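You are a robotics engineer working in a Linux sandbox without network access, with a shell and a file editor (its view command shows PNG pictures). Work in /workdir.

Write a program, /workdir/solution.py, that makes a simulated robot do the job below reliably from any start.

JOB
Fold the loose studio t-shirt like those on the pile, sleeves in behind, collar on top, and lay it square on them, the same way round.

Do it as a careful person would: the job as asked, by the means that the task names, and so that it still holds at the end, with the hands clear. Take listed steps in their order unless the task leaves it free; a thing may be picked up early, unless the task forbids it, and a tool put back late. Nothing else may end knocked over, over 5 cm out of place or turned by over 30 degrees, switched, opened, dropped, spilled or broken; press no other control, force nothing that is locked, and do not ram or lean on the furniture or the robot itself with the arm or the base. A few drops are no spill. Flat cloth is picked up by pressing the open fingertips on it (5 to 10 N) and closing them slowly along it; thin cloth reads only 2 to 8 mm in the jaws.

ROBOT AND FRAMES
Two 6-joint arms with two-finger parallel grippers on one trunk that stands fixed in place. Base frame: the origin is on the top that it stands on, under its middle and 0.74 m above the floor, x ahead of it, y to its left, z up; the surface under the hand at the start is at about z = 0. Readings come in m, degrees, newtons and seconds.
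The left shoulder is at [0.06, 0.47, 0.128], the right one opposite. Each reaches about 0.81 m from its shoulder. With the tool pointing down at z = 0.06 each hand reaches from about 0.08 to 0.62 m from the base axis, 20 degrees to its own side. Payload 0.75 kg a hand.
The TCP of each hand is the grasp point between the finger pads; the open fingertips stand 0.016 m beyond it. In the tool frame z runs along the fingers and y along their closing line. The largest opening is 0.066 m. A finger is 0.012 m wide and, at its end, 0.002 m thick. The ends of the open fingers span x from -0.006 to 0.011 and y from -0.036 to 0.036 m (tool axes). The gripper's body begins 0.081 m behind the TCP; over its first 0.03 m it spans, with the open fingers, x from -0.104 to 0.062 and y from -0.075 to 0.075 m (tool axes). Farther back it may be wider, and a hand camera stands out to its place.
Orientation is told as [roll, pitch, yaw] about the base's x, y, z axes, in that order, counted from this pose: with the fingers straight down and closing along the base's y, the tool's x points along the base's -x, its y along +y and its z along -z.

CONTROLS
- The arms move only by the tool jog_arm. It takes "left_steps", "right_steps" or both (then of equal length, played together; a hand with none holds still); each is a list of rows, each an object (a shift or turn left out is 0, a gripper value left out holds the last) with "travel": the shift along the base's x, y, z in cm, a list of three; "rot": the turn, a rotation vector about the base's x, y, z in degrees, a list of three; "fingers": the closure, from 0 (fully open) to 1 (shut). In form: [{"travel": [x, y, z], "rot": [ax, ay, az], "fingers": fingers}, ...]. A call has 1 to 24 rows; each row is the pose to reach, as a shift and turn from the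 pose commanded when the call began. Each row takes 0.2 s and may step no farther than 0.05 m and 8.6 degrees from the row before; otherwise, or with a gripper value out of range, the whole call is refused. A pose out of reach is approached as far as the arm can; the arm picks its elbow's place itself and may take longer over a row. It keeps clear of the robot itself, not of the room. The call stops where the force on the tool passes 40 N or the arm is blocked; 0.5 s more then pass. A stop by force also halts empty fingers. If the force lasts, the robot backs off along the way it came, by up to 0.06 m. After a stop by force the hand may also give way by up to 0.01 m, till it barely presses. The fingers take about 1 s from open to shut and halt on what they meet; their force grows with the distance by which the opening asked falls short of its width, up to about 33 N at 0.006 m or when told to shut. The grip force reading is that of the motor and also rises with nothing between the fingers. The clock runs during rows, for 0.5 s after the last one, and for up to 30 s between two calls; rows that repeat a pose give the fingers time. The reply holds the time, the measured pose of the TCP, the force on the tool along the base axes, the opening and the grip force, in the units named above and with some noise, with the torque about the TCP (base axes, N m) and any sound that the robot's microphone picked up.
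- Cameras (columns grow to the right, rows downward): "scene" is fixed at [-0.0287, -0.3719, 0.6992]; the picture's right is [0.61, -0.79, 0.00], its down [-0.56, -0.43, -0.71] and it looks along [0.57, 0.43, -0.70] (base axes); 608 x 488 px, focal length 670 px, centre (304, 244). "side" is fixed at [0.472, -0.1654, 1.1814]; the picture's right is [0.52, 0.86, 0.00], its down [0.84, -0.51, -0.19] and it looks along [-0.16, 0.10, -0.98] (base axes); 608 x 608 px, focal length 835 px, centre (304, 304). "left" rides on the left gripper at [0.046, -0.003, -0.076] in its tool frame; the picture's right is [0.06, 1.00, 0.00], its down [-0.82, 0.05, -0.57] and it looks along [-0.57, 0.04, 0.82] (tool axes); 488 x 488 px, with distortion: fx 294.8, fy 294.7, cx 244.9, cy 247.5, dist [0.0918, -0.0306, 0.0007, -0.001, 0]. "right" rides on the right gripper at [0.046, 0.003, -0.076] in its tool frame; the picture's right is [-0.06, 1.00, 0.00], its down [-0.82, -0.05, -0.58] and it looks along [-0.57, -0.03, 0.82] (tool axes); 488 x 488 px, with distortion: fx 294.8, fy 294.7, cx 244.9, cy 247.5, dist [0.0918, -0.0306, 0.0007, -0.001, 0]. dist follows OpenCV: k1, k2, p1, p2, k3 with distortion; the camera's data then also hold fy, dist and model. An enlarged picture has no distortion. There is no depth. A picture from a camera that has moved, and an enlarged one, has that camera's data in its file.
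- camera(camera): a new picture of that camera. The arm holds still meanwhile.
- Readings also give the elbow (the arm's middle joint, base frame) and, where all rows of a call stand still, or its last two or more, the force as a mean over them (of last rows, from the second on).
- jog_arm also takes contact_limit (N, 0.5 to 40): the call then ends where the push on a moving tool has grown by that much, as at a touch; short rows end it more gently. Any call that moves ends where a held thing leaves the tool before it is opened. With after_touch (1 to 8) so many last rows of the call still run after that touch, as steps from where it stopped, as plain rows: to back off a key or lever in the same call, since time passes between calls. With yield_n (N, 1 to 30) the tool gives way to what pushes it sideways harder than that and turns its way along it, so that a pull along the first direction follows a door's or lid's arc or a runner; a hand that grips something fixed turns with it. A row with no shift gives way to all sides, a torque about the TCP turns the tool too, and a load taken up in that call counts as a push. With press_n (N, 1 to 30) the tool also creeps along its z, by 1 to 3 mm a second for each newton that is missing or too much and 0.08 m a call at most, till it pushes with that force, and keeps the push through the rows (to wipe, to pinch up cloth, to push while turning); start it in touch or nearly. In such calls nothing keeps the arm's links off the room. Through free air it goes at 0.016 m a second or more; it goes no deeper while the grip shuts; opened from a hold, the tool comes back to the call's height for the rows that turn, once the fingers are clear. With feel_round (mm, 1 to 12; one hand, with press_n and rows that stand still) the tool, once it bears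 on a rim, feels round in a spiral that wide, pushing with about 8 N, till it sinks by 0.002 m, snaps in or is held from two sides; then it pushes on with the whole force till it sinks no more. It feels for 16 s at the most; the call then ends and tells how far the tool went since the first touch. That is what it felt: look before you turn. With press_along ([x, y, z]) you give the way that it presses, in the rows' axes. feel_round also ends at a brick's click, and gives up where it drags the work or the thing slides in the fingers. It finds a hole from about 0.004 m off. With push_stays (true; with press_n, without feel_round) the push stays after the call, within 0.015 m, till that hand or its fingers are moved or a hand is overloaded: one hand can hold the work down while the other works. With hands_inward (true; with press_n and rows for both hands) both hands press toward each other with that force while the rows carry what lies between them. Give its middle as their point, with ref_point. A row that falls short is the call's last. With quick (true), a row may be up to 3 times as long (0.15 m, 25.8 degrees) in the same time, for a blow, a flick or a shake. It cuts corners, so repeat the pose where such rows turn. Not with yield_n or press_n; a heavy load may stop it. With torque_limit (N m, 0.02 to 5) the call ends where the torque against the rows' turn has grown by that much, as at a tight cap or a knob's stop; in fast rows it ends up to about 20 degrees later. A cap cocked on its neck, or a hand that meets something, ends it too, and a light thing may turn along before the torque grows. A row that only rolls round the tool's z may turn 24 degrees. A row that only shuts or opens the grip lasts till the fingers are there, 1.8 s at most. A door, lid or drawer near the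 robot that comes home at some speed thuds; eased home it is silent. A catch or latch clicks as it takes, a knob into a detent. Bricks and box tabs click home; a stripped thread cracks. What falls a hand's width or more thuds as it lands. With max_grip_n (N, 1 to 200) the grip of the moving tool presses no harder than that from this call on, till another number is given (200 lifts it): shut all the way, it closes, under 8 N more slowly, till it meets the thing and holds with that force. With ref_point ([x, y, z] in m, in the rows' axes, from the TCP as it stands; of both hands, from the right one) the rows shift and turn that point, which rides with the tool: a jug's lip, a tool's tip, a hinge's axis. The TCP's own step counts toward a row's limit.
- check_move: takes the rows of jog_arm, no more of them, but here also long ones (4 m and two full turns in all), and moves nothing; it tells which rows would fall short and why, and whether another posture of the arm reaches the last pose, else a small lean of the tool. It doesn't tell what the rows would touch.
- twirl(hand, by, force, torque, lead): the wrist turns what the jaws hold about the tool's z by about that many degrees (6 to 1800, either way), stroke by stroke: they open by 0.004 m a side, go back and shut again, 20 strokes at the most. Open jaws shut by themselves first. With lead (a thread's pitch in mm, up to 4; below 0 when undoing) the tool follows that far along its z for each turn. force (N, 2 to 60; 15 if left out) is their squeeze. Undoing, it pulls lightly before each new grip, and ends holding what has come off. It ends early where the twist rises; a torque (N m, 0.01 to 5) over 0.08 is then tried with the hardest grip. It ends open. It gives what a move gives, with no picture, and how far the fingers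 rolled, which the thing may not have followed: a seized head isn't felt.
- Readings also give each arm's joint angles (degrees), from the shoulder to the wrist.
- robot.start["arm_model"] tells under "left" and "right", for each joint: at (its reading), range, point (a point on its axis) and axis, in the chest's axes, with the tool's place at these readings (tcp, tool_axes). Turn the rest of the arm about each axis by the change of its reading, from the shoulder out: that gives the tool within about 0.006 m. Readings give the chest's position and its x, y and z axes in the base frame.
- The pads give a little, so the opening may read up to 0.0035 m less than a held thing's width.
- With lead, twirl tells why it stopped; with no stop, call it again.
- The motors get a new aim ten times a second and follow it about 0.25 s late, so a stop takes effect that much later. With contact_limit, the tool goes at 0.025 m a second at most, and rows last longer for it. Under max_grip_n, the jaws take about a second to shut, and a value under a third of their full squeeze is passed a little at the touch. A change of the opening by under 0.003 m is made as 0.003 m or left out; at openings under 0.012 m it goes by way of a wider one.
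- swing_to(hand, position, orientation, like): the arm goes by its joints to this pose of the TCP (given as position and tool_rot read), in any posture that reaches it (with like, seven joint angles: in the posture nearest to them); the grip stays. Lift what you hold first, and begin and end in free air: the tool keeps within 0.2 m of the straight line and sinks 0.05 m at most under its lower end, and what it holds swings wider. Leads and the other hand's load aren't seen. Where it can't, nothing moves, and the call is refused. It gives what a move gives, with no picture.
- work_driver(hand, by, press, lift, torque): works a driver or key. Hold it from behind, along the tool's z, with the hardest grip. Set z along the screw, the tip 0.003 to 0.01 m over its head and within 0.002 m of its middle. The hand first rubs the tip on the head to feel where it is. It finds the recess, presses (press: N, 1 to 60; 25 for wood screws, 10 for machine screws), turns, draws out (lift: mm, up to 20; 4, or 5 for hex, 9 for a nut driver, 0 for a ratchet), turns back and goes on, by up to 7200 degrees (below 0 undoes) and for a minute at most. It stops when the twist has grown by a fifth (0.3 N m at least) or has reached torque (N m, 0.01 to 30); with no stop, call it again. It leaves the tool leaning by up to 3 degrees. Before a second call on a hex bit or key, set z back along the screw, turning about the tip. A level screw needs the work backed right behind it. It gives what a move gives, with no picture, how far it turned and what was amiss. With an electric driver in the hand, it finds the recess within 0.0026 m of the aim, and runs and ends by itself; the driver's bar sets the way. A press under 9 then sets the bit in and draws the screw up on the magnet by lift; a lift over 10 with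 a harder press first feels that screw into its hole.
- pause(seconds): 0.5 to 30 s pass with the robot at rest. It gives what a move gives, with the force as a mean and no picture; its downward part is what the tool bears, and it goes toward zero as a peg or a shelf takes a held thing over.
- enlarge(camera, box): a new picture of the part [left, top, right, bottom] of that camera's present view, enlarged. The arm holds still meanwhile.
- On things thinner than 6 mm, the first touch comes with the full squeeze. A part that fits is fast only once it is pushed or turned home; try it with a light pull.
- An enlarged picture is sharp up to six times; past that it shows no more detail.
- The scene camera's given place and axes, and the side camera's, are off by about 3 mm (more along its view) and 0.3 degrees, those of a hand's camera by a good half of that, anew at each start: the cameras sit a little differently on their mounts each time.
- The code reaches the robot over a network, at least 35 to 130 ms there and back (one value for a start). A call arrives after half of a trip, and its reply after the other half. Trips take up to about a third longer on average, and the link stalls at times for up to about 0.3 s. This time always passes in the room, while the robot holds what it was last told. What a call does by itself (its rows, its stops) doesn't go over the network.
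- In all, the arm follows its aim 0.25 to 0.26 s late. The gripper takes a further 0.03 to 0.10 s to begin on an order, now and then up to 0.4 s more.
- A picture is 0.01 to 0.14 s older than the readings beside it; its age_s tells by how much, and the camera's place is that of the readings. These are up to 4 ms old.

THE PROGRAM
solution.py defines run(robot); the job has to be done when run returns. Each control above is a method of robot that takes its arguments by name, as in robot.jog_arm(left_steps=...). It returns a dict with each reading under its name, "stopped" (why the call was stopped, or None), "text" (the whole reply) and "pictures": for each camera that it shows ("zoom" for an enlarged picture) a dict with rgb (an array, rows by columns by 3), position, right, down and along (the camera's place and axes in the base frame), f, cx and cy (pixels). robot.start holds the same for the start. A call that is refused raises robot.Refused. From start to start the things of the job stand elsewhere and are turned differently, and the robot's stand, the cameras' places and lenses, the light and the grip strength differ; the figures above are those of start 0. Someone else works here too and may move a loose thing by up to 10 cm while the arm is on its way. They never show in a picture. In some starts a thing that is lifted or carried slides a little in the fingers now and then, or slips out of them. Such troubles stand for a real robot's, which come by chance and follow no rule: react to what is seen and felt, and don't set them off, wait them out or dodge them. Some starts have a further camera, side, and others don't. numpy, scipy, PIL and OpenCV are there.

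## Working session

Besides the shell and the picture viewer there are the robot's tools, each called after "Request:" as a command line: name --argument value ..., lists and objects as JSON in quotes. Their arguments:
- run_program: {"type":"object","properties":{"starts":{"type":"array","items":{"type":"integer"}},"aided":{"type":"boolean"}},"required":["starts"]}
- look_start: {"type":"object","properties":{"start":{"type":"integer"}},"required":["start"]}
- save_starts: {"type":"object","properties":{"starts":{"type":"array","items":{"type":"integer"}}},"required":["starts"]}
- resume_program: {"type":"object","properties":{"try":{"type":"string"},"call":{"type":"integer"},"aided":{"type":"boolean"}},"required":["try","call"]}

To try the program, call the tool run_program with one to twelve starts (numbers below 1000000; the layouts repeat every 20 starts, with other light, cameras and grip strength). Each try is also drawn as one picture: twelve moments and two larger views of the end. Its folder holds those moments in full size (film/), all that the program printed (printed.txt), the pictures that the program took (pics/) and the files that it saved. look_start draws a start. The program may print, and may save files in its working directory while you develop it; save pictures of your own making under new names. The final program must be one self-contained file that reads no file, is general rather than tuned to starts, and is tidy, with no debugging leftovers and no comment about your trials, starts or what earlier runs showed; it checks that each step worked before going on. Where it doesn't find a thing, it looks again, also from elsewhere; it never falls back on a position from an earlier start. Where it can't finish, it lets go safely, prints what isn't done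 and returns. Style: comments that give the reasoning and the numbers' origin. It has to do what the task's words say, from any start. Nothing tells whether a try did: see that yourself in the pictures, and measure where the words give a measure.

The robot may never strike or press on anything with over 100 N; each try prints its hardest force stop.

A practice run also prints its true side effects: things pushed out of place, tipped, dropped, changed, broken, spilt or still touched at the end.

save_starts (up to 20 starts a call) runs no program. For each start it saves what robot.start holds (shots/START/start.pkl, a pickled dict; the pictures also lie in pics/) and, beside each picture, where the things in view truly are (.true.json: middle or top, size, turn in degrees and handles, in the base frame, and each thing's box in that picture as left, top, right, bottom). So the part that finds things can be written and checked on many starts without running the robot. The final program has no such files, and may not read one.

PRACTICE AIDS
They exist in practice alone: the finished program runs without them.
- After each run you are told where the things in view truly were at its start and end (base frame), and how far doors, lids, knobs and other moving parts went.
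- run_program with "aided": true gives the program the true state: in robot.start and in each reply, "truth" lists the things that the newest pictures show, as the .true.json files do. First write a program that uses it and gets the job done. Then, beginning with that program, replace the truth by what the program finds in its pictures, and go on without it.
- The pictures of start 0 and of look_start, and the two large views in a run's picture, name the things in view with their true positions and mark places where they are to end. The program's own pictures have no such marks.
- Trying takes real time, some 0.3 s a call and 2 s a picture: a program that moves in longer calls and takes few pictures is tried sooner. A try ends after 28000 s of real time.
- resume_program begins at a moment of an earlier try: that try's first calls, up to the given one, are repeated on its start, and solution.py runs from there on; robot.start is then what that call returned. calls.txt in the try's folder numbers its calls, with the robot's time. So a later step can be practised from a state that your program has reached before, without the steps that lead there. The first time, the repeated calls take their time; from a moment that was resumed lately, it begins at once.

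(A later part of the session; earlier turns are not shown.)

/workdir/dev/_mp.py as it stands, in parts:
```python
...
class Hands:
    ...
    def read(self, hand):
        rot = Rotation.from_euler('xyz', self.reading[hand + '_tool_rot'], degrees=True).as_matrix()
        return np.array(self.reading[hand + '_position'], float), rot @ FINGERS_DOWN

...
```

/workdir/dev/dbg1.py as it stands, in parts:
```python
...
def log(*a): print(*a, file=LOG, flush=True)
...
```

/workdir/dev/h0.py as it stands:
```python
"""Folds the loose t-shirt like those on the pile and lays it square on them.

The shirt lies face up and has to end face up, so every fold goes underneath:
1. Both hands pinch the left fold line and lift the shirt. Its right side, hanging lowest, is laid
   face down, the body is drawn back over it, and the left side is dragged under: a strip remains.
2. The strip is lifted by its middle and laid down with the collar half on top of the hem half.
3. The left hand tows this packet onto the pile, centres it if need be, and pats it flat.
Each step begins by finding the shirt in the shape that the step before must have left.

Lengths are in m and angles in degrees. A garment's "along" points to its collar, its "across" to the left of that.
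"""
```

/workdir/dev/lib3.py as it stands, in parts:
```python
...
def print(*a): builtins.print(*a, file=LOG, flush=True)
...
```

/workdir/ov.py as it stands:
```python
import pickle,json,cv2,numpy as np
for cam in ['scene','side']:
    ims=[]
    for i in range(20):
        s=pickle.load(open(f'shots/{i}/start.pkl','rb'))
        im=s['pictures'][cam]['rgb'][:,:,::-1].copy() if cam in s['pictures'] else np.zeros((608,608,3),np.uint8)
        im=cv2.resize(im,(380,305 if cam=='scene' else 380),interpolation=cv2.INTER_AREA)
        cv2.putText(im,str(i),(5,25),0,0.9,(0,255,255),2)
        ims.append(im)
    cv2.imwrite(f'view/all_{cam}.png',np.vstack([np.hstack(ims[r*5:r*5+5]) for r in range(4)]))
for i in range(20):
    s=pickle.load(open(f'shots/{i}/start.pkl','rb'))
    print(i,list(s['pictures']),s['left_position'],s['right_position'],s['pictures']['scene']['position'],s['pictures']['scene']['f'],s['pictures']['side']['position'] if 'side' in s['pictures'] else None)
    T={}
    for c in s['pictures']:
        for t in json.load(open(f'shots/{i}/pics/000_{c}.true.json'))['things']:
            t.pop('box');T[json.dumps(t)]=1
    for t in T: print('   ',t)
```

```bash
cd /workdir/dev; sed -n '/^P /,$p' ../runs/080_start6152/log.txt | cut -c1-230; grep '^shirt' ../runs/080_start*/log.txt | sed 's/box.*neck/neck/' | cut -c10-200; grep '^pile' ../runs/080_start*/log.txt | cut -c10-200;  OMP_NUM_THREADS=1 python3 ov.py 080 6144,6150,6151,6152,6156,6159,6149,6146,6140,6147,6142,6153 0.15 left:-1:P
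```

```text
P 189 168
    (340 -56) 15.1 L 189 W 168 top 36 box [84 90][-85  73][-85 -88][ 74 -93] own [93 54][90 -9][18 39][ 30 -48] neck [91 -8]
t=117.3 left [265 220 320] err=[-2  1  0] w=0.0657 q=[ 42.  -2.  73.  16. 111.  81.] right [ 300 -330  220] err=[-2  1  4] w=0.066 q=[ 30. -14. 102.   2.  95.  -8.]
agree 0.99 [('left', 0.99)]
pile (253 213) 30.5 L 187 W 173 err [-9  6] -0.5
t=119.9 left [336   1 186] err=[ 2 -2 -1] w=0.0657 q=[59. 35. 44.  2. 91. 72.]
t=121.1 left [336   1  81] err=[ 1 -1  3] w=0.0657 q=[59. 37. 60.  2. 76. 72.]
agree 0.98 [('scene', 0.98)]
agree 0.87 [('scene', 0.87)]
t=122.2 left [336   1  46] err=[ 0  0 -1] w=0.0657 q=[59. 38. 65.  2. 70. 72.]
t=123.0 left [336   1  18] err=[0 1 0] w=0.0657 q=[59. 39. 68.  2. 66. 72.]
NOTE 128.0 stopped in row 6 (left hand): the held thing left the tool; the commanded pose i []
pinch 0.0085
   tips [ 0 -5  2]
t=130.4 left [336  -4  46] err=[ 2 -2 14] w=0.0083 q=[59. 40. 59.  3. 75. 71.]
t=132.9 left [248 254  60] err=[ -1   1 -10] w=0.0084 q=[ 48.  -9. 134.   3.  47.  75.]
t=135.1 left [240 273  70] err=[ 0  1 -9] w=0.0496 q=[ 47. -12. 134.   3.  53.  73.]
t=136.1 left [240 273 120] err=[ 0  3 -8] w=0.0496 q=[ 47. -12. 123.   2.  70.  74.]
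t=138.2 left [101 195 333] err=[ 1  3 -4] w=0.0655 q=[ 93. -13.  83. -14. 109.  91.] right [ 300 -330  220] err=[ 1  1 -4] w=0.066 q=[ 29. -13. 104.   2.  93.  -8.]
seen [-93  90 137 -82]
    pile err [-15 -45] 0.5 truly moved [ 6 51] -1 in true pile frame: top 85 box [67 30][-89  27][ -94 -135][  65 -140] own [82  0][ 81 -86][  8 -13][ 24 -93] neck [ 82 -56]
grip [262 214  47] 0 0
t=140.3 left [262 214 187] err=[-5 -2  5] w=0.0655 q=[53. -4. 99.  0. 87. 81.]
t=141.3 left [262 214 122] err=[ 2 -1 -1] w=0.0655 q=[ 52.  -1. 109.   1.  74.  79.]
t=142.1 left [262 214  87] err=[1 1 0] w=0.0655 q=[ 52.   1. 114.   1.  67.  80.]
t=142.9 left [262 214  59] err=[1 0 0] w=0.0655 q=[ 52.   3. 117.   1.  61.  80.]
pinch 0.0069
   tips [ 0 -2  3]
t=156.2 left [263 212  87] err=[-1  2 -1] w=0.0065 q=[ 53.   2. 112.   0.  69.  81.]
t=157.4 left [271 199  60] err=[-1  0  0] w=0.0065 q=[ 53.   6. 112.   0.  63.  81.]
t=159.7 left [282 181  70] err=[-1  2 -2] w=0.0496 q=[ 53.   9. 107.   0.  66.  81.]
t=160.7 left [282 181 127] err=[0 0 0] w=0.0496 q=[53.  6. 99.  0. 78. 81.]
grip [253 213  41] 0 0
t=161.7 left [267 268 141] err=[-2 -2  3] w=0.0496 q=[ 45. -12. 117.   1.  73.  73.]
t=172.3 left [308 199 101] err=[ 1  2 -3] w=0.0496 q=[ 48.   5. 106.   1.  67.  75.]
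t=174.5 left [101 195 333] err=[ 4  4 -2] w=0.0657 q=[ 93. -13.  83. -15. 109.  90.] right [ 300 -330  220] err=[ 0 -1  0] w=0.066 q=[ 29. -13. 103.   2.  95.  -8.]
seen [-95  85 149 -71]
    pile err [-15 -59] 1.5 truly moved [ 7 64] -2 in true pile frame: top 81 box [70 29][-86  19][ -95 -138][  65 -143] own [83 -3][ 82 -88][  8 -15][  17 -103] neck [  74 -111]
t=176.8 left [320 240 220] err=[-6 -2  0] w=0.0657 q=[42. -3. 92.  2. 89. -6.] right [ 300 -330  220] err=[ 0 -1  1] w=0.066 q=[ 29. -13. 102.   2.  95.  -8.]
80_start6140/log.txt:shirt (427 -165) 17.8 L 398 W 476 top 9 neck [185  -4] [-0.7 -1.7  1.8  2.8 -1.3  2.6] [ 0.2 -0.3 -0.8 -1.2 -0.1 -0. ]
80_start6140/log.txt:shirt (405 -94) 17.3 L 395 W 465 top 19 neck [185  -2] [-0.7 -1.7  1.8  2.8 -1.3  2.6] [ 0.2 -0.3 -0.8 -1.2 -0.1 -0. ]
80_start6142/log.txt:shirt (296 -106) -3.1 L 398 W 475 top 9 neck [186  -5] [-0.2 -0.1  0.2 -0.5  0.7 -0.5] [ 0.2  0.1  0.5 -1.  -0.3 -2.7]
80_start6144/log.txt:shirt (374 -134) 5.4 L 396 W 473 top 9 neck [184 -13] [ 0.1 -1.4  2.1 -1.2 -1.1  0.6] [-0.6  1.  -0.8  1.6  0.7 -2.5]
80_start6146/log.txt:shirt (311 -96) 3.6 L 396 W 473 top 9 neck [189  -4] [ 0.1 -1.1  1.6 -0.1 -1.4 -1.2] [ 1.5  0.8 -0.4 -4.9  0.6 -0.9]
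80_start6147/log.txt:shirt (408 -196) 7.2 L 397 W 473 top 9 neck [185   1] [-0.5 -2.   1.7  3.9 -3.5  1.9] [ 0.7  0.5 -0.7 -2.9 -0.1 -4.3]
80_start6147/log.txt:shirt (387 -128) 5.5 L 395 W 467 top 12 neck [182   3] [-0.5 -2.   1.7  3.9 -3.5  1.9] [ 0.7  0.5 -0.7 -2.9 -0.1 -4.3]
80_start6149/log.txt:shirt (420 -148) 11.1 L 398 W 477 top 9 neck [185  -4] [ 0.8 -0.5  0.4 -1.4 -0.8 -1.2] [-0.4  0.5 -0.5  0.   1.1 -2.3]
80_start6149/log.txt:shirt (408 -103) 10.7 L 396 W 467 top 16 neck [184   0] [ 0.8 -0.5  0.4 -1.4 -0.8 -1.2] [-0.4  0.5 -0.5  0.   1.1 -2.3]
80_start6150/log.txt:shirt (409 -141) 10.5 L 398 W 477 top 9 neck [190 -10] [ 0.8  0.1  0.4 -3.8  2.5 -2.4] [-1.   0.2 -1.2  2.   2.8 -0.6]
80_start6150/log.txt:shirt (400 -102) 10.7 L 397 W 467 top 20 neck [189  -6] [ 0.8  0.1  0.4 -3.8  2.5 -2.4] [-1.   0.2 -1.2  2.   2.8 -0.6]
80_start6151/log.txt:shirt (423 -145) 4.3 L 398 W 475 top 8 neck [184  -6] [ 1.1 -0.5  0.2 -3.6 -0.9  1.5] [-0.8 -0.2 -0.3  2.6 -0.4  0.3]
80_start6151/log.txt:shirt (411 -100) 4.0 L 397 W 467 top 17 neck [183  -2] [ 1.1 -0.5  0.2 -3.6 -0.9  1.5] [-0.8 -0.2 -0.3  2.6 -0.4  0.3]
80_start6152/log.txt:shirt (364 -191) 7.3 L 398 W 476 top 9 neck [186  -7] [-0.1  0.5 -0.7 -1.5  2.6  3. ] [ 0.4  1.2 -1.1 -1.3  1.  -2.2]
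80_start6152/log.txt:shirt (353 -134) 6.8 L 396 W 469 top 15 neck [185  -3] [-0.1  0.5 -0.7 -1.5  2.6  3. ] [ 0.4  1.2 -1.1 -1.3  1.  -2.2]
80_start6153/log.txt:shirt (393 -153) 2.3 L 400 W 477 top 9 neck [185   0] [-1.7 -0.6  0.3  4.3  0.6 -0. ] [ 0.3 -0.3 -0.6 -1.   0.8 -2.9]
80_start6153/log.txt:shirt (382 -109) 2.0 L 398 W 465 top 16 neck [184   2] [-1.7 -0.6  0.3  4.3  0.6 -0. ] [ 0.3 -0.3 -0.6 -1.   0.8 -2.9]
80_start6156/log.txt:shirt (347 -129) 4.8 L 398 W 476 top 9 neck [183  -3] [ 1.  -0.9  1.3 -2.  -2.4  1.2] [-0.2  0.6 -0.8 -1.   0.7  1.7]
80_start6159/log.txt:shirt (425 -140) 4.6 L 400 W 476 top 9 neck [188  -1] [ 0.1 -0.6  0.7 -0.3  1.3  1.2] [ 0.2 -0.2 -0.4 -0.3  1.5 -2.7]
80_start6159/log.txt:shirt (413 -97) 3.6 L 397 W 468 top 19 neck [186   2] [ 0.1 -0.6  0.7 -0.3  1.3  1.2] [ 0.2 -0.2 -0.4 -0.3  1.5 -2.7]
80_start6140/log.txt:pile (220 236) -21.1 L 187 W 173 err [-9 -5] -0.1
80_start6140/log.txt:pile (220 237) -20.7 L 187 W 173 err [-9 -5] 0.3
80_start6142/log.txt:pile (304 335) -20.7 L 186 W 173 err [-5  1] 0.3
80_start6142/log.txt:pile (303 334) -20.7 L 186 W 172 err [-5  0] 0.3
80_start6144/log.txt:pile (161 164) 20.9 L 186 W 172 err [-6  4] 0.9
80_start6144/log.txt:pile (161 164) 21.1 L 186 W 172 err [-6  4] 1.1
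80_start6146/log.txt:pile (151 271) 7.5 L 184 W 173 err [3 6] -1.5
80_start6146/log.txt:pile (152 271) 7.1 L 185 W 173 err [5 5] -1.9
80_start6147/log.txt:pile (419 237) -2.7 L 187 W 174 err [ 0 -2] -0.7
80_start6147/log.txt:pile (418 237) -2.6 L 187 W 174 err [-1 -2] -0.6
80_start6149/log.txt:pile (362 259) 4.9 L 187 W 174 err [-9 -2] -0.1
80_start6149/log.txt:pile (361 260) 4.4 L 187 W 174 err [-9 -1] -0.6
80_start6150/log.txt:pile (229 255) 36.0 L 187 W 173 err [-10   4] 1.0
80_start6150/log.txt:pile (228 254) 35.7 L 187 W 173 err [-11   4] 0.7
80_start6151/log.txt:pile (324 230) 25.7 L 187 W 173 err [-1  0] 0.7
80_start6151/log.txt:pile (325 229) 25.5 L 187 W 173 err [-1 -1] 0.5
80_start6152/log.txt:pile (254 212) 30.6 L 189 W 174 err [-9  4] -0.4
80_start6152/log.txt:pile (253 213) 30.5 L 187 W 173 err [-9  6] -0.5
80_start6153/log.txt:pile (217 241) -23.6 L 188 W 174 err [-5 -3] -0.6
80_start6153/log.txt:pile (218 241) -23.2 L 188 W 174 err [-4 -3] -0.2
80_start6156/log.txt:pile (324 287) 22.3 L 185 W 172 err [-1  1] 0.3
80_start6156/log.txt:pile (324 287) 22.4 L 185 W 172 err [-1  1] 0.4
80_start6159/log.txt:pile (297 265) 5.7 L 186 W 173 err [-2  3] -0.3
80_start6159/log.txt:pile (297 266) 5.7 L 186 W 173 err [-1  4] -0.3
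```

View /workdir/view/m.png

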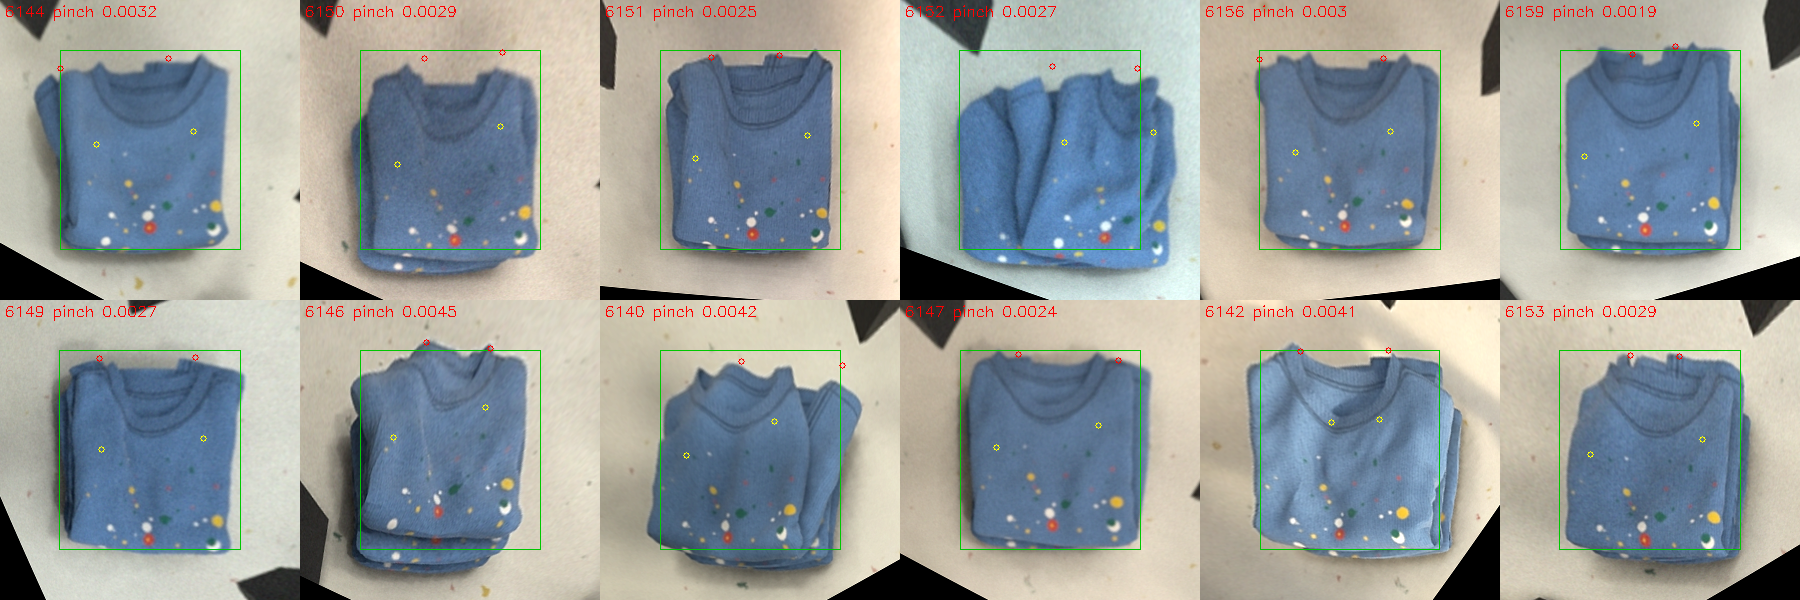

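View /workdir/runs/080_start6152/film.png

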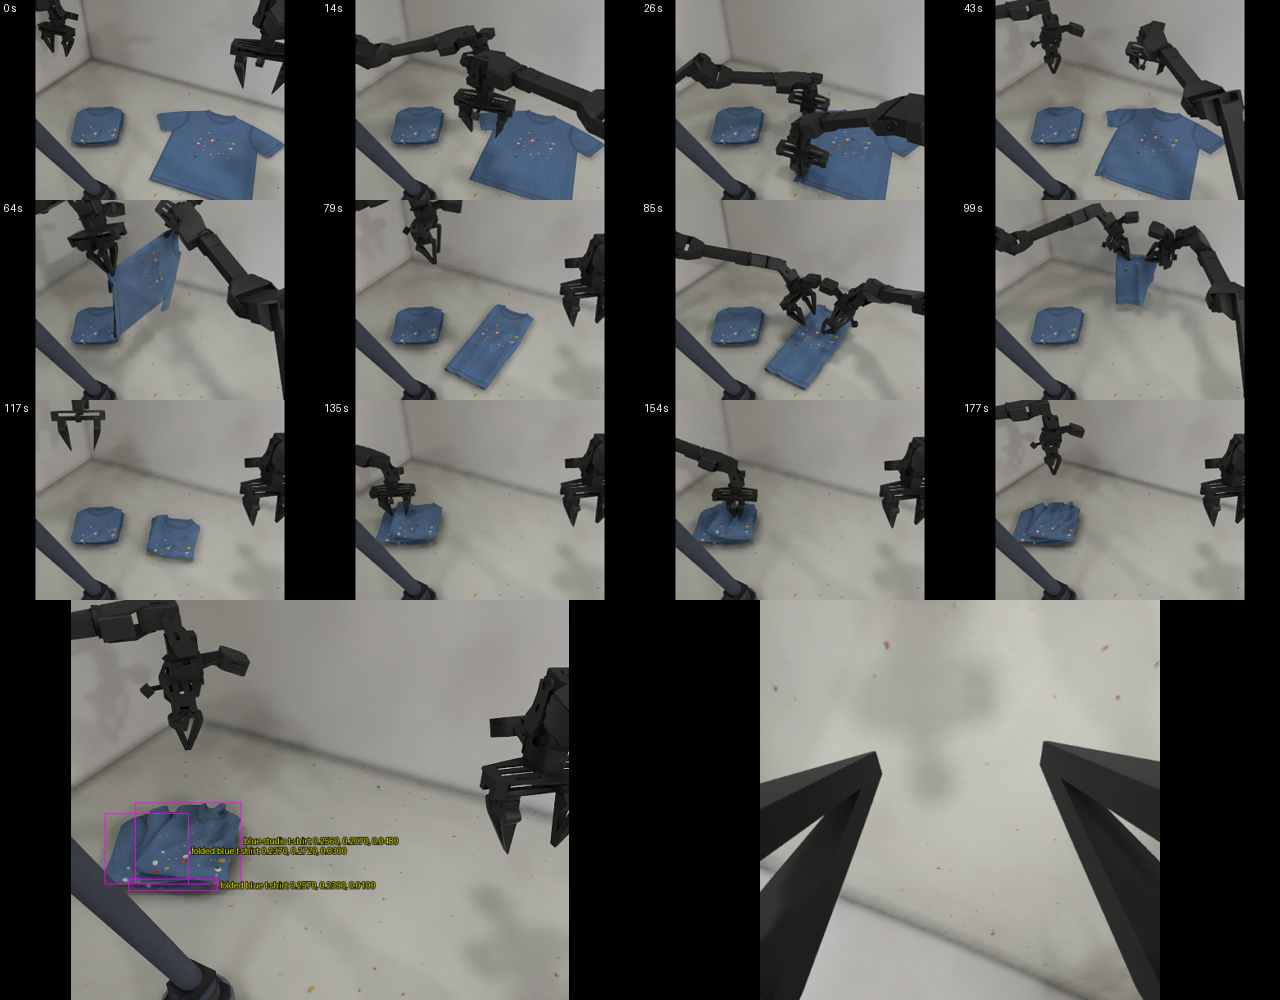

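```bash
cd /workdir/dev; cat > tz.py <<'E'
import re,glob,numpy as np
ints=lambda s:np.array(re.findall(r'-?\d+',s),int)
R=[]
for f in sorted(glob.glob('/workdir/runs/*_start*/log.txt')):
    L=open(f).read().split('\n'); iP=[i for i,l in enumerate(L) if l.startswith('P ') or l.startswith('packet')]
    if not iP: continue
    M=L[iP[-1]:]; ip=[i for i,l in enumerate(M) if l.startswith('pinch')]
    if not ip: continue
    note=any('NOTE' in l for l in M[:ip[0]]); T=[l for l in M[ip[0]:] if l.startswith('t=')][:4]
    mv=[l for l in M if 'truly moved' in l]
    if len(T)<4 or not mv: continue
    try: e=[ints(l.split('err=[')[1].split(']')[0])[2] for l in T]; m=ints(mv[0].split('truly moved')[1].split(']')[0])
    except Exception: continue
    R.append((f.split('/')[3],note,e,m))
for r in R:
    if r[1] or abs(r[3]).max()>2: print(*r)
A=np.array([r[2] for r in R if not r[1]]); print(len(R),'no note',A.mean(0).round(1),A.std(0).round(1),A.min(0))
E
python3 tz.py; grep -B3 -A3 "left the tool" ../runs/080_start6152/calls.txt | cut -c1-400; sed -n '/^S /,/^P /p' ../runs/080_start6140/log.txt | cut -c1-230;  grep -A1 '^P ' ../runs/080_start6140/log.txt
```

```text
017_start200 False [np.int64(-2), np.int64(1), np.int64(-7), np.int64(2)] [ 0 16]
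020_start223 False [np.int64(-4), np.int64(-5), np.int64(2), np.int64(1)] [-2 21]
020_start235 False [np.int64(-3), np.int64(-3), np.int64(-1), np.int64(-1)] [-2 27]
020_start238 False [np.int64(-3), np.int64(-6), np.int64(1), np.int64(1)] [-2 21]
021_start245 True [np.int64(-2), np.int64(9), np.int64(-7), np.int64(-2)] [0 0]
023_start290 True [np.int64(3), np.int64(1), np.int64(3), np.int64(2)] [0 0]
024_start306 True [np.int64(6), np.int64(2), np.int64(6), np.int64(-5)] [0 0]
024_start310 False [np.int64(-9), np.int64(-10), np.int64(2), np.int64(0)] [ 0 -5]
024_start312 True [np.int64(5), np.int64(8), np.int64(-5), np.int64(0)] [0 0]
025_start347 True [np.int64(5), np.int64(0), np.int64(3), np.int64(2)] [0 0]
027_start402 True [np.int64(13), np.int64(-9), np.int64(-7), np.int64(-10)] [0 0]
027_start406 True [np.int64(9), np.int64(-2), np.int64(-3), np.int64(-1)] [0 0]
028_start430 True [np.int64(18), np.int64(-10), np.int64(-12), np.int64(-15)] [ 0 -5]
028_start453 True [np.int64(11), np.int64(-5), np.int64(-6), np.int64(-9)] [-35  49]
031_start1112 True [np.int64(4), np.int64(0), np.int64(0), np.int64(-2)] [0 0]
031_start1122 True [np.int64(12), np.int64(-9), np.int64(-7), np.int64(-9)] [0 0]
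031_start1129 True [np.int64(7), np.int64(-1), np.int64(0), np.int64(0)] [0 0]
032_start1202 True [np.int64(14), np.int64(-10), np.int64(-9), np.int64(-10)] [0 0]
032_start1212 True [np.int64(19), np.int64(-11), np.int64(-13), np.int64(-14)] [-1 -3]
032_start1214 True [np.int64(12), np.int64(-9), np.int64(-7), np.int64(-10)] [0 0]
033_start1305 True [np.int64(12), np.int64(-4), np.int64(-6), np.int64(-10)] [0 0]
033_start1322 True [np.int64(10), np.int64(-6), np.int64(-8), np.int64(-9)] [0 0]
036_start1405 True [np.int64(3), np.int64(1), np.int64(-4), np.int64(-4)] [0 0]
036_start1406 True [np.int64(15), np.int64(0), np.int64(0), np.int64(-3)] [0 0]
036_start1407 True [np.int64(4), np.int64(3), np.int64(2), np.int64(4)] [0 0]
036_start1408 True [np.int64(12), np.int64(-7), np.int64(-3), np.int64(-5)] [0 0]
037_start1501 True [np.int64(9), np.int64(-5), np.int64(-6), np.int64(-8)] [0 0]
040_start1501 True [np.int64(13), np.int64(-6), np.int64(-6), np.int64(-7)] [0 0]
040_start1502 True [np.int64(15), np.int64(-9), np.int64(-9), np.int64(-10)] [0 0]
040_start1608 True [np.int64(15), np.int64(-12), np.int64(-8), np.int64(-12)] [0 0]
040_start1622 True [np.int64(10), np.int64(-4), np.int64(-4), np.int64(-7)] [0 0]
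058_start1712 True [np.int64(10), np.int64(-6), np.int64(-5), np.int64(-7)] [0 0]
058_start1713 True [np.int64(10), np.int64(-4), np.int64(-3), np.int64(-6)] [0 0]
058_start1722 True [np.int64(13), np.int64(-9), np.int64(-11), np.int64(-10)] [0 0]
067_start6000 True [np.int64(17), np.int64(-8), np.int64(-10), np.int64(-12)] [0 0]
075_start6020 True [np.int64(14), np.int64(-9), np.int64(-8), np.int64(-12)] [0 0]
075_start6030 True [np.int64(18), np.int64(-8), np.int64(-8), np.int64(-11)] [0 0]
075_start6130 True [np.int64(10), np.int64(-2), np.int64(-3), np.int64(-4)] [0 0]
076_start6044 True [np.int64(14), np.int64(-7), np.int64(-9), np.int64(-8)] [0 0]
076_start6054 True [np.int64(13), np.int64(-3), np.int64(-6), np.int64(-9)] [-2  5]
080_start6146 True [np.int64(16), np.int64(-6), np.int64(-9), np.int64(-13)] [0 0]
080_start6147 True [np.int64(2), np.int64(6), np.int64(1), np.int64(4)] [0 0]
080_start6150 True [np.int64(13), np.int64(-6), np.int64(-4), np.int64(-10)] [0 0]
080_start6152 True [np.int64(14), np.int64(-10), np.int64(-9), np.int64(-8)] [ 6 51]
240 no note [-4.1 -1.7 -2.  -2.1] [3.  3.5 3.  3.3] [-13 -13 -11 -13]
S 384 154
    (329 -65) -1.2 L 384 W 154 top 24 box [176  78][-185   78][-198  -74][198 -53] own [-184   25][-197  -17][90 62][122 -51] neck [184 -16]
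t=86.1 left [333 125 160] err=[ 1  1 -4] w=0.066 q=[ 39.   4. 103.  31.  58. -71.] right [ 325 -255  160] err=[-1  2  2] w=0.0656 q=[ 20. -12. 121.  37.  64. -83.]
t=87.8 left [344 -45  81] err=[ 1 -1  0] w=0.066 q=[ 54.  33.  74.  26.  51. -55.] right [ 343 -100   81] err=[ 1  0 -1] w=0.0656 q=[ 41.  12. 109.  40.  44. -73.]
agree 0.95 [('scene', 0.95)]
t=89.0 left [344 -45  46] err=[ 1 -1  1] w=0.066 q=[ 54.  35.  78.  28.  45. -59.] right [ 343 -100   46] err=[2 1 1] w=0.0656 q=[ 41.  16. 112.  45.  39. -79.]
t=89.9 left [344 -45  18] err=[0 0 0] w=0.066 q=[ 54.  38.  80.  31.  42. -63.] right [ 343 -100   18] err=[0 0 0] w=0.0656 q=[ 41.  19. 113.  50.  35. -86.]
pinch 0.0066 0.0052
   tips [ 3 -3 10] [ 1  2 10]
t=98.0 left [347 -48  46] err=[-2  4 -7] w=0.0064 q=[ 54.  37.  77.  28.  47. -58.] right [343 -98  46] err=[ 0 -4 -3] w=0.0052 q=[ 41.  16. 111.  42.  40. -76.]
t=101.1 left [540 -11 215] err=[ 1 -2 -5] w=0.0064 q=[ 36.  46.  36.  34.  63. -70.] right [540 -69 215] err=[ 2  2 -1] w=0.0052 q=[ 29.  41.  39.  34.  77. -63.]
t=103.7 left [283 -26  42] err=[-3  0  4] w=0.0064 q=[ 64.  24.  97.  13.  28. -46.] right [283 -84  42] err=[-1 -1  3] w=0.0052 q=[ 54.   8. 124.  39.  20. -72.]
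t=105.7 left [230 -26  47] err=[-2  1  4] w=0.0304 q=[ 71.  20. 102.   5.  26. -33.] right [230 -84  47] err=[ 0 -1  3] w=0.0302 q=[ 62.   3. 129.  27.  17. -53.]
t=106.8 left [230 -10  87] err=[-4 -1  6] w=0.0304 q=[ 70.  14. 103.   5.  30. -33.] right [ 230 -100   87] err=[-3 -3  1] w=0.0302 q=[ 61.  -4. 129.  20.  25. -47.]
t=108.2 left [230 100 152] err=[-3  0  7] w=0.0304 q=[ 62.  -9. 118.  10.  39. -44.] right [ 230 -210  152] err=[-5 -2  1] w=0.0302 q=[ 50. -11. 116.  12.  73. -44.]
t=110.2 left [286  46 277] err=[-2  2 -4] w=0.066 q=[62. 21. 51. -2. 99. -3.] right [ 300 -330  220] err=[ 0  0 -2] w=0.066 q=[ 29. -11. 102.   2.  96. -11.]
t=112.2 left [320 240 220] err=[-1 -1  4] w=0.066 q=[42.  0. 88. -2. 94. -7.] right [ 290 -129  286] err=[ 3 -3  1] w=0.066 q=[ 55.   9.  65.   2. 102.  -1.]
agree 0.88 [('right', 0.88)]
P 186 185
P 186 185
    (339 -57) 4.1 L 186 W 185 top 39 box [96 77][-80  91][-97 -53][  75 -112] own [96 27][ 90 -86][-3 72][ 37 -24] neck [88  2]
```

```bash
cd /workdir/dev; sed -n '76,100p' ../runs/080_start6152/calls.txt | cut -c1-260; grep -rh "left the tool" ../runs/*/log.txt ../runs/*/printed.txt ../runs/*/calls.txt | sed 's/NOTE [0-9.]*//' | cut -c1-400 | sort | uniq -c | sort -rn | head -20; cat rt.py | head -60
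```

```text
76 121.1 s jog_arm
77 121.3 s camera
78 122.2 s jog_arm
79 123.0 s jog_arm
80 124.6 s jog_arm
81 128.0 s jog_arm
82 129.4 s jog_arm
83 130.4 s jog_arm
84 132.9 s jog_arm
85 134.1 s jog_arm
86 135.1 s jog_arm
87 136.1 s jog_arm
88 138.2 s jog_arm
89 138.3 s camera
90 140.3 s jog_arm
91 141.3 s jog_arm
92 142.1 s jog_arm
93 142.9 s jog_arm
94 144.6 s jog_arm
95 154.4 s jog_arm
96 155.2 s jog_arm
97 156.2 s jog_arm
98 157.4 s jog_arm
99 158.8 s jog_arm
100 159.7 s jog_arm
     28  stopped in row 8 (left hand): the held thing left the tool; the commanded pose i []
     26  stopped in row 6 (left hand): the held thing left the tool; the commanded pose i []
     18  stopped in row 7 (left hand): the held thing left the tool; the commanded pose i []
      6  stopped in row 3 (left hand): the held thing left the tool; the commanded pose i []
      4  stopped in row 4 (right hand): the held thing left the tool; the commanded pose is now the measured one []
      4  stopped in row 4 (right hand): the held thing left the tool; the commanded pose  []
      4  stopped in row 2 (left hand): the held thing left the tool; the commanded pose i []
      2  stopped in row 9 (left hand): the held thing left the tool; the commanded pose i []
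      2  stopped in row 5 (left hand): the held thing left the tool; the commanded pose i []
      2  stopped in row 4 (left hand): the held thing left the tool; the commanded pose is now the measured one []
      2  stopped in row 4 (left hand): the held thing left the tool; the commanded pose i []
      1 stopped in row 9 (left hand): the held thing left the tool; the commanded pose is now the measured one
      1 stopped in row 4 (right hand): the held thing left the tool; the commanded pose is now the measured one ['hardest press of base, trunk or arm so far: 107 N', 'stops so far: 1', 'stopped in row 4 (right hand): the held thing left the tool; the commanded pose is now the measured one']
      1 [closed] clock 9.1 stopped stopped in row 9 (left hand): the held thing left the tool; the commanded pose is now the measured one
      1 STOP stopped in row 9 (left hand): the held thing left the tool; the commanded pose is now the measured one
# rt.py RUN START 'dict(...)' : build a solution that tows the packet of that try
import sys,re,pickle,subprocess
from common import *
run,st,var=sys.argv[1:4]; d=f'/workdir/runs/{run}_start{st}'
D=pickle.load(open(d+'/dump.pkl','rb')); k=max(i for i,x in enumerate(D) if x['tag']=='find_pile'); e=D[k]
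L=open(d+'/log.txt').read().split('\n'); G=lambda l:list(map(float,re.search(r'\((-?\d+) (-?\d+)\) (-?[\d.]+) L (\d+) W (\d+)',l).groups()))
x,y,h,_,_=G([l for l in L if l.startswith('pile')][-1]); iP=[i for i,l in enumerate(L) if l.startswith('P ')][0]; px,py,ph,pl,pw=G(L[iP+1])
s0=load(int(st)%20)[0]; base={k:s0[k] for k in ('arm_model','chest position')}
calls=[l.split() for l in open(d+'/calls.txt') if l[0].isdigit()]
n=[int(c[0]) for c in calls if c[-1]=='jog_arm' and float(c[1])<e['clock']+0.05][-1]
open('x6.py','w').write(f'''

X={var}
def run(robot):
    import traceback
    class R:
        start = {{**{base!r}, **robot.start, 'pictures': dict.fromkeys({list(e['error'])!r})}}
        def __getattr__(self, k): return getattr(robot, k)
    try:
        log('K', {st}, X)
        j = Job(R()); j.eyes.error = {{k: np.array(v) for k, v in { {k:v.tolist() for k,v in e['error'].items()} !r}.items()}}
        j.hands.bias = {{h: j.eyes.error[h][6:] for h in HANDS}}
        j.pile = Piece(PILE, [{x/1000}, {y/1000}, {h}, *PILE.size]); packet = Piece(PACKET, [{px/1000}, {py/1000}, {ph}, {pl/1000}, {pw/1000}])
        tow(j, packet); j.stack_outline()
    except Exception: print('CRASH', traceback.format_exc()[-400:])
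''')
subprocess.run('./mk.sh h0.py m2.py p2.py j8.py dbg1.py x7.py x6.py >/dev/null',shell=True); print('call',n)
```

```bash
cd /workdir/dev; cat > hd2.py <<'E'
import re,sys,glob,numpy as np
ints=lambda s:np.array(re.findall(r'-?\d+',s),int)
for run in range(28,90):
  A=[]
  for f in sorted(glob.glob(f'/workdir/runs/{run:03d}_start*/log.txt')):
    L=open(f).read().split('\n')
    try:
        iP=[i for i,l in enumerate(L) if l.startswith('P ')][0]; iS=[i for i,l in enumerate(L) if l.startswith('S ')][-1]
        m=lambda l:ints(l.split('own')[1]).reshape(5,2); s,p=m(L[iS+1]),m(L[iP+1])
        T=[l for l in L[iS:iP] if l.startswith('t=')]; a=ints(T[1].split('left [')[1].split(']')[0]); b=ints(T[1].split('right [')[1].split(']')[0])
    except Exception as e: continue
    A.append([np.hypot(*(a-b)[:2]),*ints(L[iS])[1:],*ints(L[iP]),s[:2,1].mean()-s[4,1],s[0,1]-s[1,1],p[:2,1].mean()-p[4,1],p[0,1]-p[1,1],p[2,1]-p[3,1],p[0,0]-p[1,0],p[4,1]])
  if len(A)>=8:
    A=np.array(A,float); print(run,len(A),'mean',*['%5.0f'%x for x in A.mean(0)],' sd',*['%4.0f'%x for x in A.std(0)])
print('           spac    SW    PL    PW Sshear Sopen Pshear Popen cuffs hemskew neck')
E
python3 hd2.py; grep -n "CREASE\|grips = {h: (strip" -A1 j6.py j8.py j10.py | cut -c1-170; diff j9.py j10.py
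```

```text
28 12 mean   107   149   188   170     3    25     1    80    68    11     0  sd    6    5    5    8    7   11   14   18   26    9    9
31 12 mean   112   154   193   173     0    36    -8    85    59     4     6  sd    5    4    4    8    5    9   12   21   34    9    8
32 12 mean   108   150   195   172     4    26     1    83    67     3     3  sd    8    6    2   10    8   12   17   19   30   12   11
33 11 mean   107   149   197   167     6    24     3    76    79     5    -1  sd    4    4    3    5    5   11   10   20   22    7    5
36 12 mean   109   152   195   169     3    35     4    79    71     1    -1  sd    4    3    4    8    6   10   13   16   34    8    8
37 12 mean   113   152   195   178     2    34     0    88    54     6     4  sd    6    5    3   10    8   16   18   27   24    9   11
40 12 mean   110   150   193   174     4    30    -4    72    64     6     3  sd    5    3    3    7    5   12   18   16   29    6   11
58 12 mean   100   149   194   171     4    32     8    79    75     6    -2  sd    4    3    5    7    4   10   13   18   14   10    8
67 12 mean    56   148   185   159     5    27    -0    69   122     6     0  sd    2    3    7    7    4    9   11   33    8   11    7
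75 12 mean    55   160   188   177    11    53    27   107    90     1   -12  sd    0    5    6    7    7   12   17   31   19    7    7
76 12 mean    55   153   191   168     8    30    16    72   104     0   -10  sd    0    5    2    7    5    9   14   15   24    6    7
77 12 mean    55   155   189   180     7    33    22   100    83     1   -11  sd    0    4    4   22    7    9   15   36   65    5   10
80 12 mean    55   155   189   170    11    33    15    76   104     0    -9  sd    0    3    4    8    6    9   20   21   20    4    7
           spac    SW    PL    PW Sshear Sopen Pshear Popen cuffs hemskew neck
j6.py:265:        grips = {h: (strip.at(ahead, edge_at(strip, outline, ahead, SIDE[h]) - SIDE[h] * insets[h], 0.006),
j6.py-266-                     tool(strip.heading - 90 * SIDE[h], 33)) for h in HANDS}
--
j8.py:266:        grips = {h: (strip.at(CUFFS[h][0] + shift, CUFFS[h][1], 0.006), tool(strip.heading - 90 * SIDE[h], 34))
j8.py-267-                 for h in HANDS}
--
j10.py:31:CREASE = {'left': (0.014, 0.021), 'right': (0.014, -0.034)}
j10.py-32-
--
j10.py:264:        grips = {h: (strip.at(along - 0.003 * attempt, across + shift + SIDE[h] * 0.005 * attempt, 0.006),
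j10.py:265:                     tool(strip.heading - 90 * SIDE[h], 34)) for h, (along, across) in CREASE.items()}
j10.py-266-        hands.move({h: (strip.at(0, SIDE[h] * 0.19, 0.16), grips[h][1]) for h in HANDS}, step=0.045)
259a260,261
>         # The wider the strip has come out, the less of the right side lies under it.
>         shift = -np.clip(0.6 * (strip.width - 0.153), -0.004, 0.008)
262c264
<         grips = {h: (strip.at(along - 0.003 * attempt, across + SIDE[h] * 0.005 * attempt, 0.006),
---
>         grips = {h: (strip.at(along - 0.003 * attempt, across + shift + SIDE[h] * 0.005 * attempt, 0.006),
272c274
<         def held(ahead, z, aside=0, roll=0, share=1.0, out=0.004):
---
>         def held(ahead, z, aside=0, roll=0, share=1.0, out=0.006):
283,284c285,288
<                    held(0.2, 0.215, 0.015))
<         hands.move(held(0.175, 0.185, 0.015), held(0.1, 0.155, -0.003, 4), held(0.02, 0.11, -0.003, 9),
---
>                    held(0.215, 0.225, 0.014))
>         # The halt lets the hands learn their miss on the way down: one that is lower swings the hem off line.
>         hands.move(held(0.195, 0.205, 0.014))
>         hands.move(held(0.175, 0.185, 0.014), held(0.1, 0.155, -0.003, 4), held(0.02, 0.11, -0.003, 9),
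```

```bash
cd /workdir/dev; cat > hd3.py <<'E'
import re,sys,glob,numpy as np
ints=lambda s:np.array(re.findall(r'-?\d+',s),int)
A=[]
for run in map(int,sys.argv[1:]):
  for f in sorted(glob.glob(f'/workdir/runs/{run:03d}_start*/log.txt')):
    L=open(f).read().split('\n')
    try:
        iP=[i for i,l in enumerate(L) if l.startswith('P ')][0]; iS=[i for i,l in enumerate(L) if l.startswith('S ')][-1]
        m=lambda l:ints(l.split('own')[1]).reshape(5,2); s,p=m(L[iS+1]),m(L[iP+1])
        ip=[i for i in range(iS,iP) if L[i].startswith('pinch')][-1]; w=[1e4*float(x) for x in L[ip].split()[1:]]
        T=[l for l in L[ip:iP] if l.startswith('t=')]; e=[ints(x.split(']')[0]) for x in T[1].split('err=[')[1:]]
        note=any('NOTE' in l for l in L[iS:iP])
    except Exception as ex: continue
    A.append([run,int(f.split('start')[1].split('/')[0]),ints(L[iS])[1],s[0,1],s[1,1],s[2,1],s[3,1],s[4,1],*w,e[0][2]-e[1][2],e[0][0]-e[1][0],note,p[0,1]-p[4,1],p[1,1]-p[4,1],p[2,1]-p[4,1],p[3,1]-p[4,1],ints(L[iP])[1]])
A=np.array(A,float); names='run st SW shL shR scR scL sneck wL wR dz dx note PhL PhR PcR PcL PW'.split()
print(*['%5s'%n for n in names])
for r in A[A[:,-1].argsort()]: print(*['%5.0f'%x for x in r])
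for k in range(13,18): print(names[k],{names[j]:round(float(np.corrcoef(A[:,j],A[:,k])[0,1]),2) for j in range(2,12)})
E
python3 hd3.py 75 76 77 80
```

```text
  run    st    SW   shL   shR   scR   scL sneck    wL    wR    dz    dx  note   PhL   PhR   PcR   PcL    PW
   77  6069   150    15   -11    69   -63    -8    85    74   -11    -3     0    37   -16    80   -47   156
   76  6043   152    19    -8    68   -59     0    67    70    -7    -4     0    41    -1    75   -42   157
   80  6159   154    17   -15    64   -62    -6    72    77     0     0     0    31   -15    76   -49   157
   77  6079   152    42   -12    70   -58    -6    78    71    -3    -2     0    65   -21    82   -41   158
   80  6151   154    21   -13    67   -64    -9    78    76    -7     2     0    53    -2    83   -44   159
   76  6051   153    28   -13    72   -57    -3    87    70     0     0     0    60    -3    81   -48   160
   76  6041   143    16     1    76   -58   -10    87    67    -8     0     0    65   -14    99   -33   161
   76  6045   153    27   -10    70   -58    -3    75    65    -1     0     0    49   -19    80   -39   162
   76  6044   154    19   -17    55   -65     0    73    70     2     4     0    44   -18    60   -58   164
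   77  6070   152    26   -13    59   -49    -8    71    73     1     0     0    63   -36    70   -36   164
   80  6150   154    22   -20    60   -58   -12    72    65     2     4     0    38   -28    79   -37   166
   80  6147   153    20   -15    62   -54     3    70    70     2    -3     0    35   -31    57   -53   166
   76  6056   154    20   -12    62   -62    -2    74    67     1    -3     0    51   -10    68   -47   166
   75  6030   157    48   -21    65   -55    -8    72    70     7     0     0    92   -16    82   -36   168
   77  6060   153    19    -6    68   -51    -4    74    70    -5    -5     0    66   -17    76   -22   168
   76  6052   154    16   -11    61   -54    -4    67    84     0    -3     0    48   -30    66   -36   168
   80  6153   152    17    -7    70   -59    -6    76    68    -4    -1     0    40    -9    77   -44   168
   80  6152   156    13    -5    47   -57    -2    58    58     1    -1     0    62    -1    47   -40   168
   77  6078   152    27    -2    61   -54    -1    82    63    -6     2     0    18   -35    61   -46   168
   80  6156   151    13    -7    61   -52    -5    67    65    -6    -2     0    92    -8    67   -38   169
   75  6120   152    50   -14    70   -49    -2    70    64    -1     1     0    82   -18    81   -37   170
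   80  6149   156    38   -15    57   -63    -6    68    61    -1     2     0    61   -23    60   -51   170
   77  6077   152    17    -8    63   -57     0    74    63    -6    -2     0    48   -41    67   -40   170
   76  6057   149    12    -7    55   -56    -2    70    59    -2     1     0    43   -37    57   -43   170
   75  6020   156    27   -13    65   -51     1    68    64    -5     0     0    49   -37    64   -39   170
   80  6146   154    18   -10    58   -59    -4    74    64    -2    -6     0    43   -35    53   -46   171
   75  6130   156    36   -15    60   -49    -1    66    67     7     2     0    86    12    82   -21   171
   80  6144   157    21   -14    51   -63   -17    63    71    -3    -1     0    94    -4    65   -38   172
   75  6135   159    18   -12    53   -51    -1    62    75    -5    -2     0    50   -27    54   -42   172
   75  6022   157    22   -23    58   -49   -11    82    72    -4    -3     0    64   -36    69   -24   172
   76  6054   155    21   -10    57   -54    -1    71    66    -3     0     0    50   -25    61   -33   173
   75  6127   157    24   -20    60   -56     1    66    65    -3    -2     0    41   -25    56   -29   173
   76  6048   155    12    -8    53   -52    -4    63    59    -4    -4     0    22   -47    47   -47   173
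   76  6049   154    33    -5    50   -57    -1    65    63     1     1     0    88     6    52   -40   174
   77  6068   154    17    -8    63   -52    -1    89    82    -5    -6     0    72   -13    63   -40   176
   77  6067   152    22    -8    62   -55    10    66    66    -7    -3     0    59   -12    48   -54   179
   75  6122   165    31   -17    53   -41    -6    88    88    -4    -1     0   134   -20    42   -21   181
   76  6046   165    19   -24    37   -51    -4    77    84    -1    -4     0    64   -43    14   -24   183
   75  6033   168    46   -24    43   -49    -5    76    70    -5    -3     0    95   -40    45   -36   183
   75  6027   165    24   -27    46   -51     1    75    65     2     0     0    64   -40    36   -38   185
   80  6140   154    25   -17    62   -51   -16    66    52    -4    -1     0    25   -88    70   -26   185
   77  6062   162    10   -15    42   -42     6    54    81   -13    -4     0    82   -35    24   -27   186
   80  6142   162    17   -13    37   -52    -4    78    70    -8    -4     0    58   -33    19   -32   186
   75  6133   164    39   -24    57   -45     0    66    64     0    -1     0   135   -40    64   -29   188
   75  6035   165    39   -17    47   -47    -8    77    62    -7    -7     0    70   -37    38   -15   188
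   77  6073   159    25   -16    56   -48    -1    46    68    -4    -2     0   122   -43    49   -41   199
   77  6075   158    25   -12    56   -53    -1    43    71    -1     0     0   105   -52    51   -51   203
   77  6066   161    18   -19    51   -48    -8    85    85   -10    -5     0   120   -19    46   170   237
PhL {'SW': 0.5, 'shL': 0.4, 'shR': -0.33, 'scR': -0.27, 'scL': 0.53, 'sneck': -0.01, 'wL': -0.15, 'wR': 0.33, 'dz': 0.02, 'dx': -0.08}
PhR {'SW': -0.3, 'shL': 0.01, 'shR': 0.34, 'scR': 0.3, 'scL': -0.4, 'sneck': 0.09, 'wL': 0.21, 'wR': 0.2, 'dz': 0.14, 'dx': 0.17}
PcR {'SW': -0.72, 'shL': 0.17, 'shR': 0.31, 'scR': 0.91, 'scL': -0.45, 'sneck': -0.34, 'wL': 0.23, 'wR': -0.18, 'dz': 0.21, 'dx': 0.4}
PcL {'SW': 0.28, 'shL': -0.02, 'shR': -0.23, 'scR': -0.2, 'scL': 0.35, 'sneck': -0.2, 'wL': 0.23, 'wR': 0.34, 'dz': -0.27, 'dx': -0.28}
PW {'SW': 0.6, 'shL': 0.04, 'shR': -0.37, 'scR': -0.54, 'scL': 0.57, 'sneck': 0.06, 'wL': -0.21, 'wR': 0.19, 'dz': -0.24, 'dx': -0.32}
```

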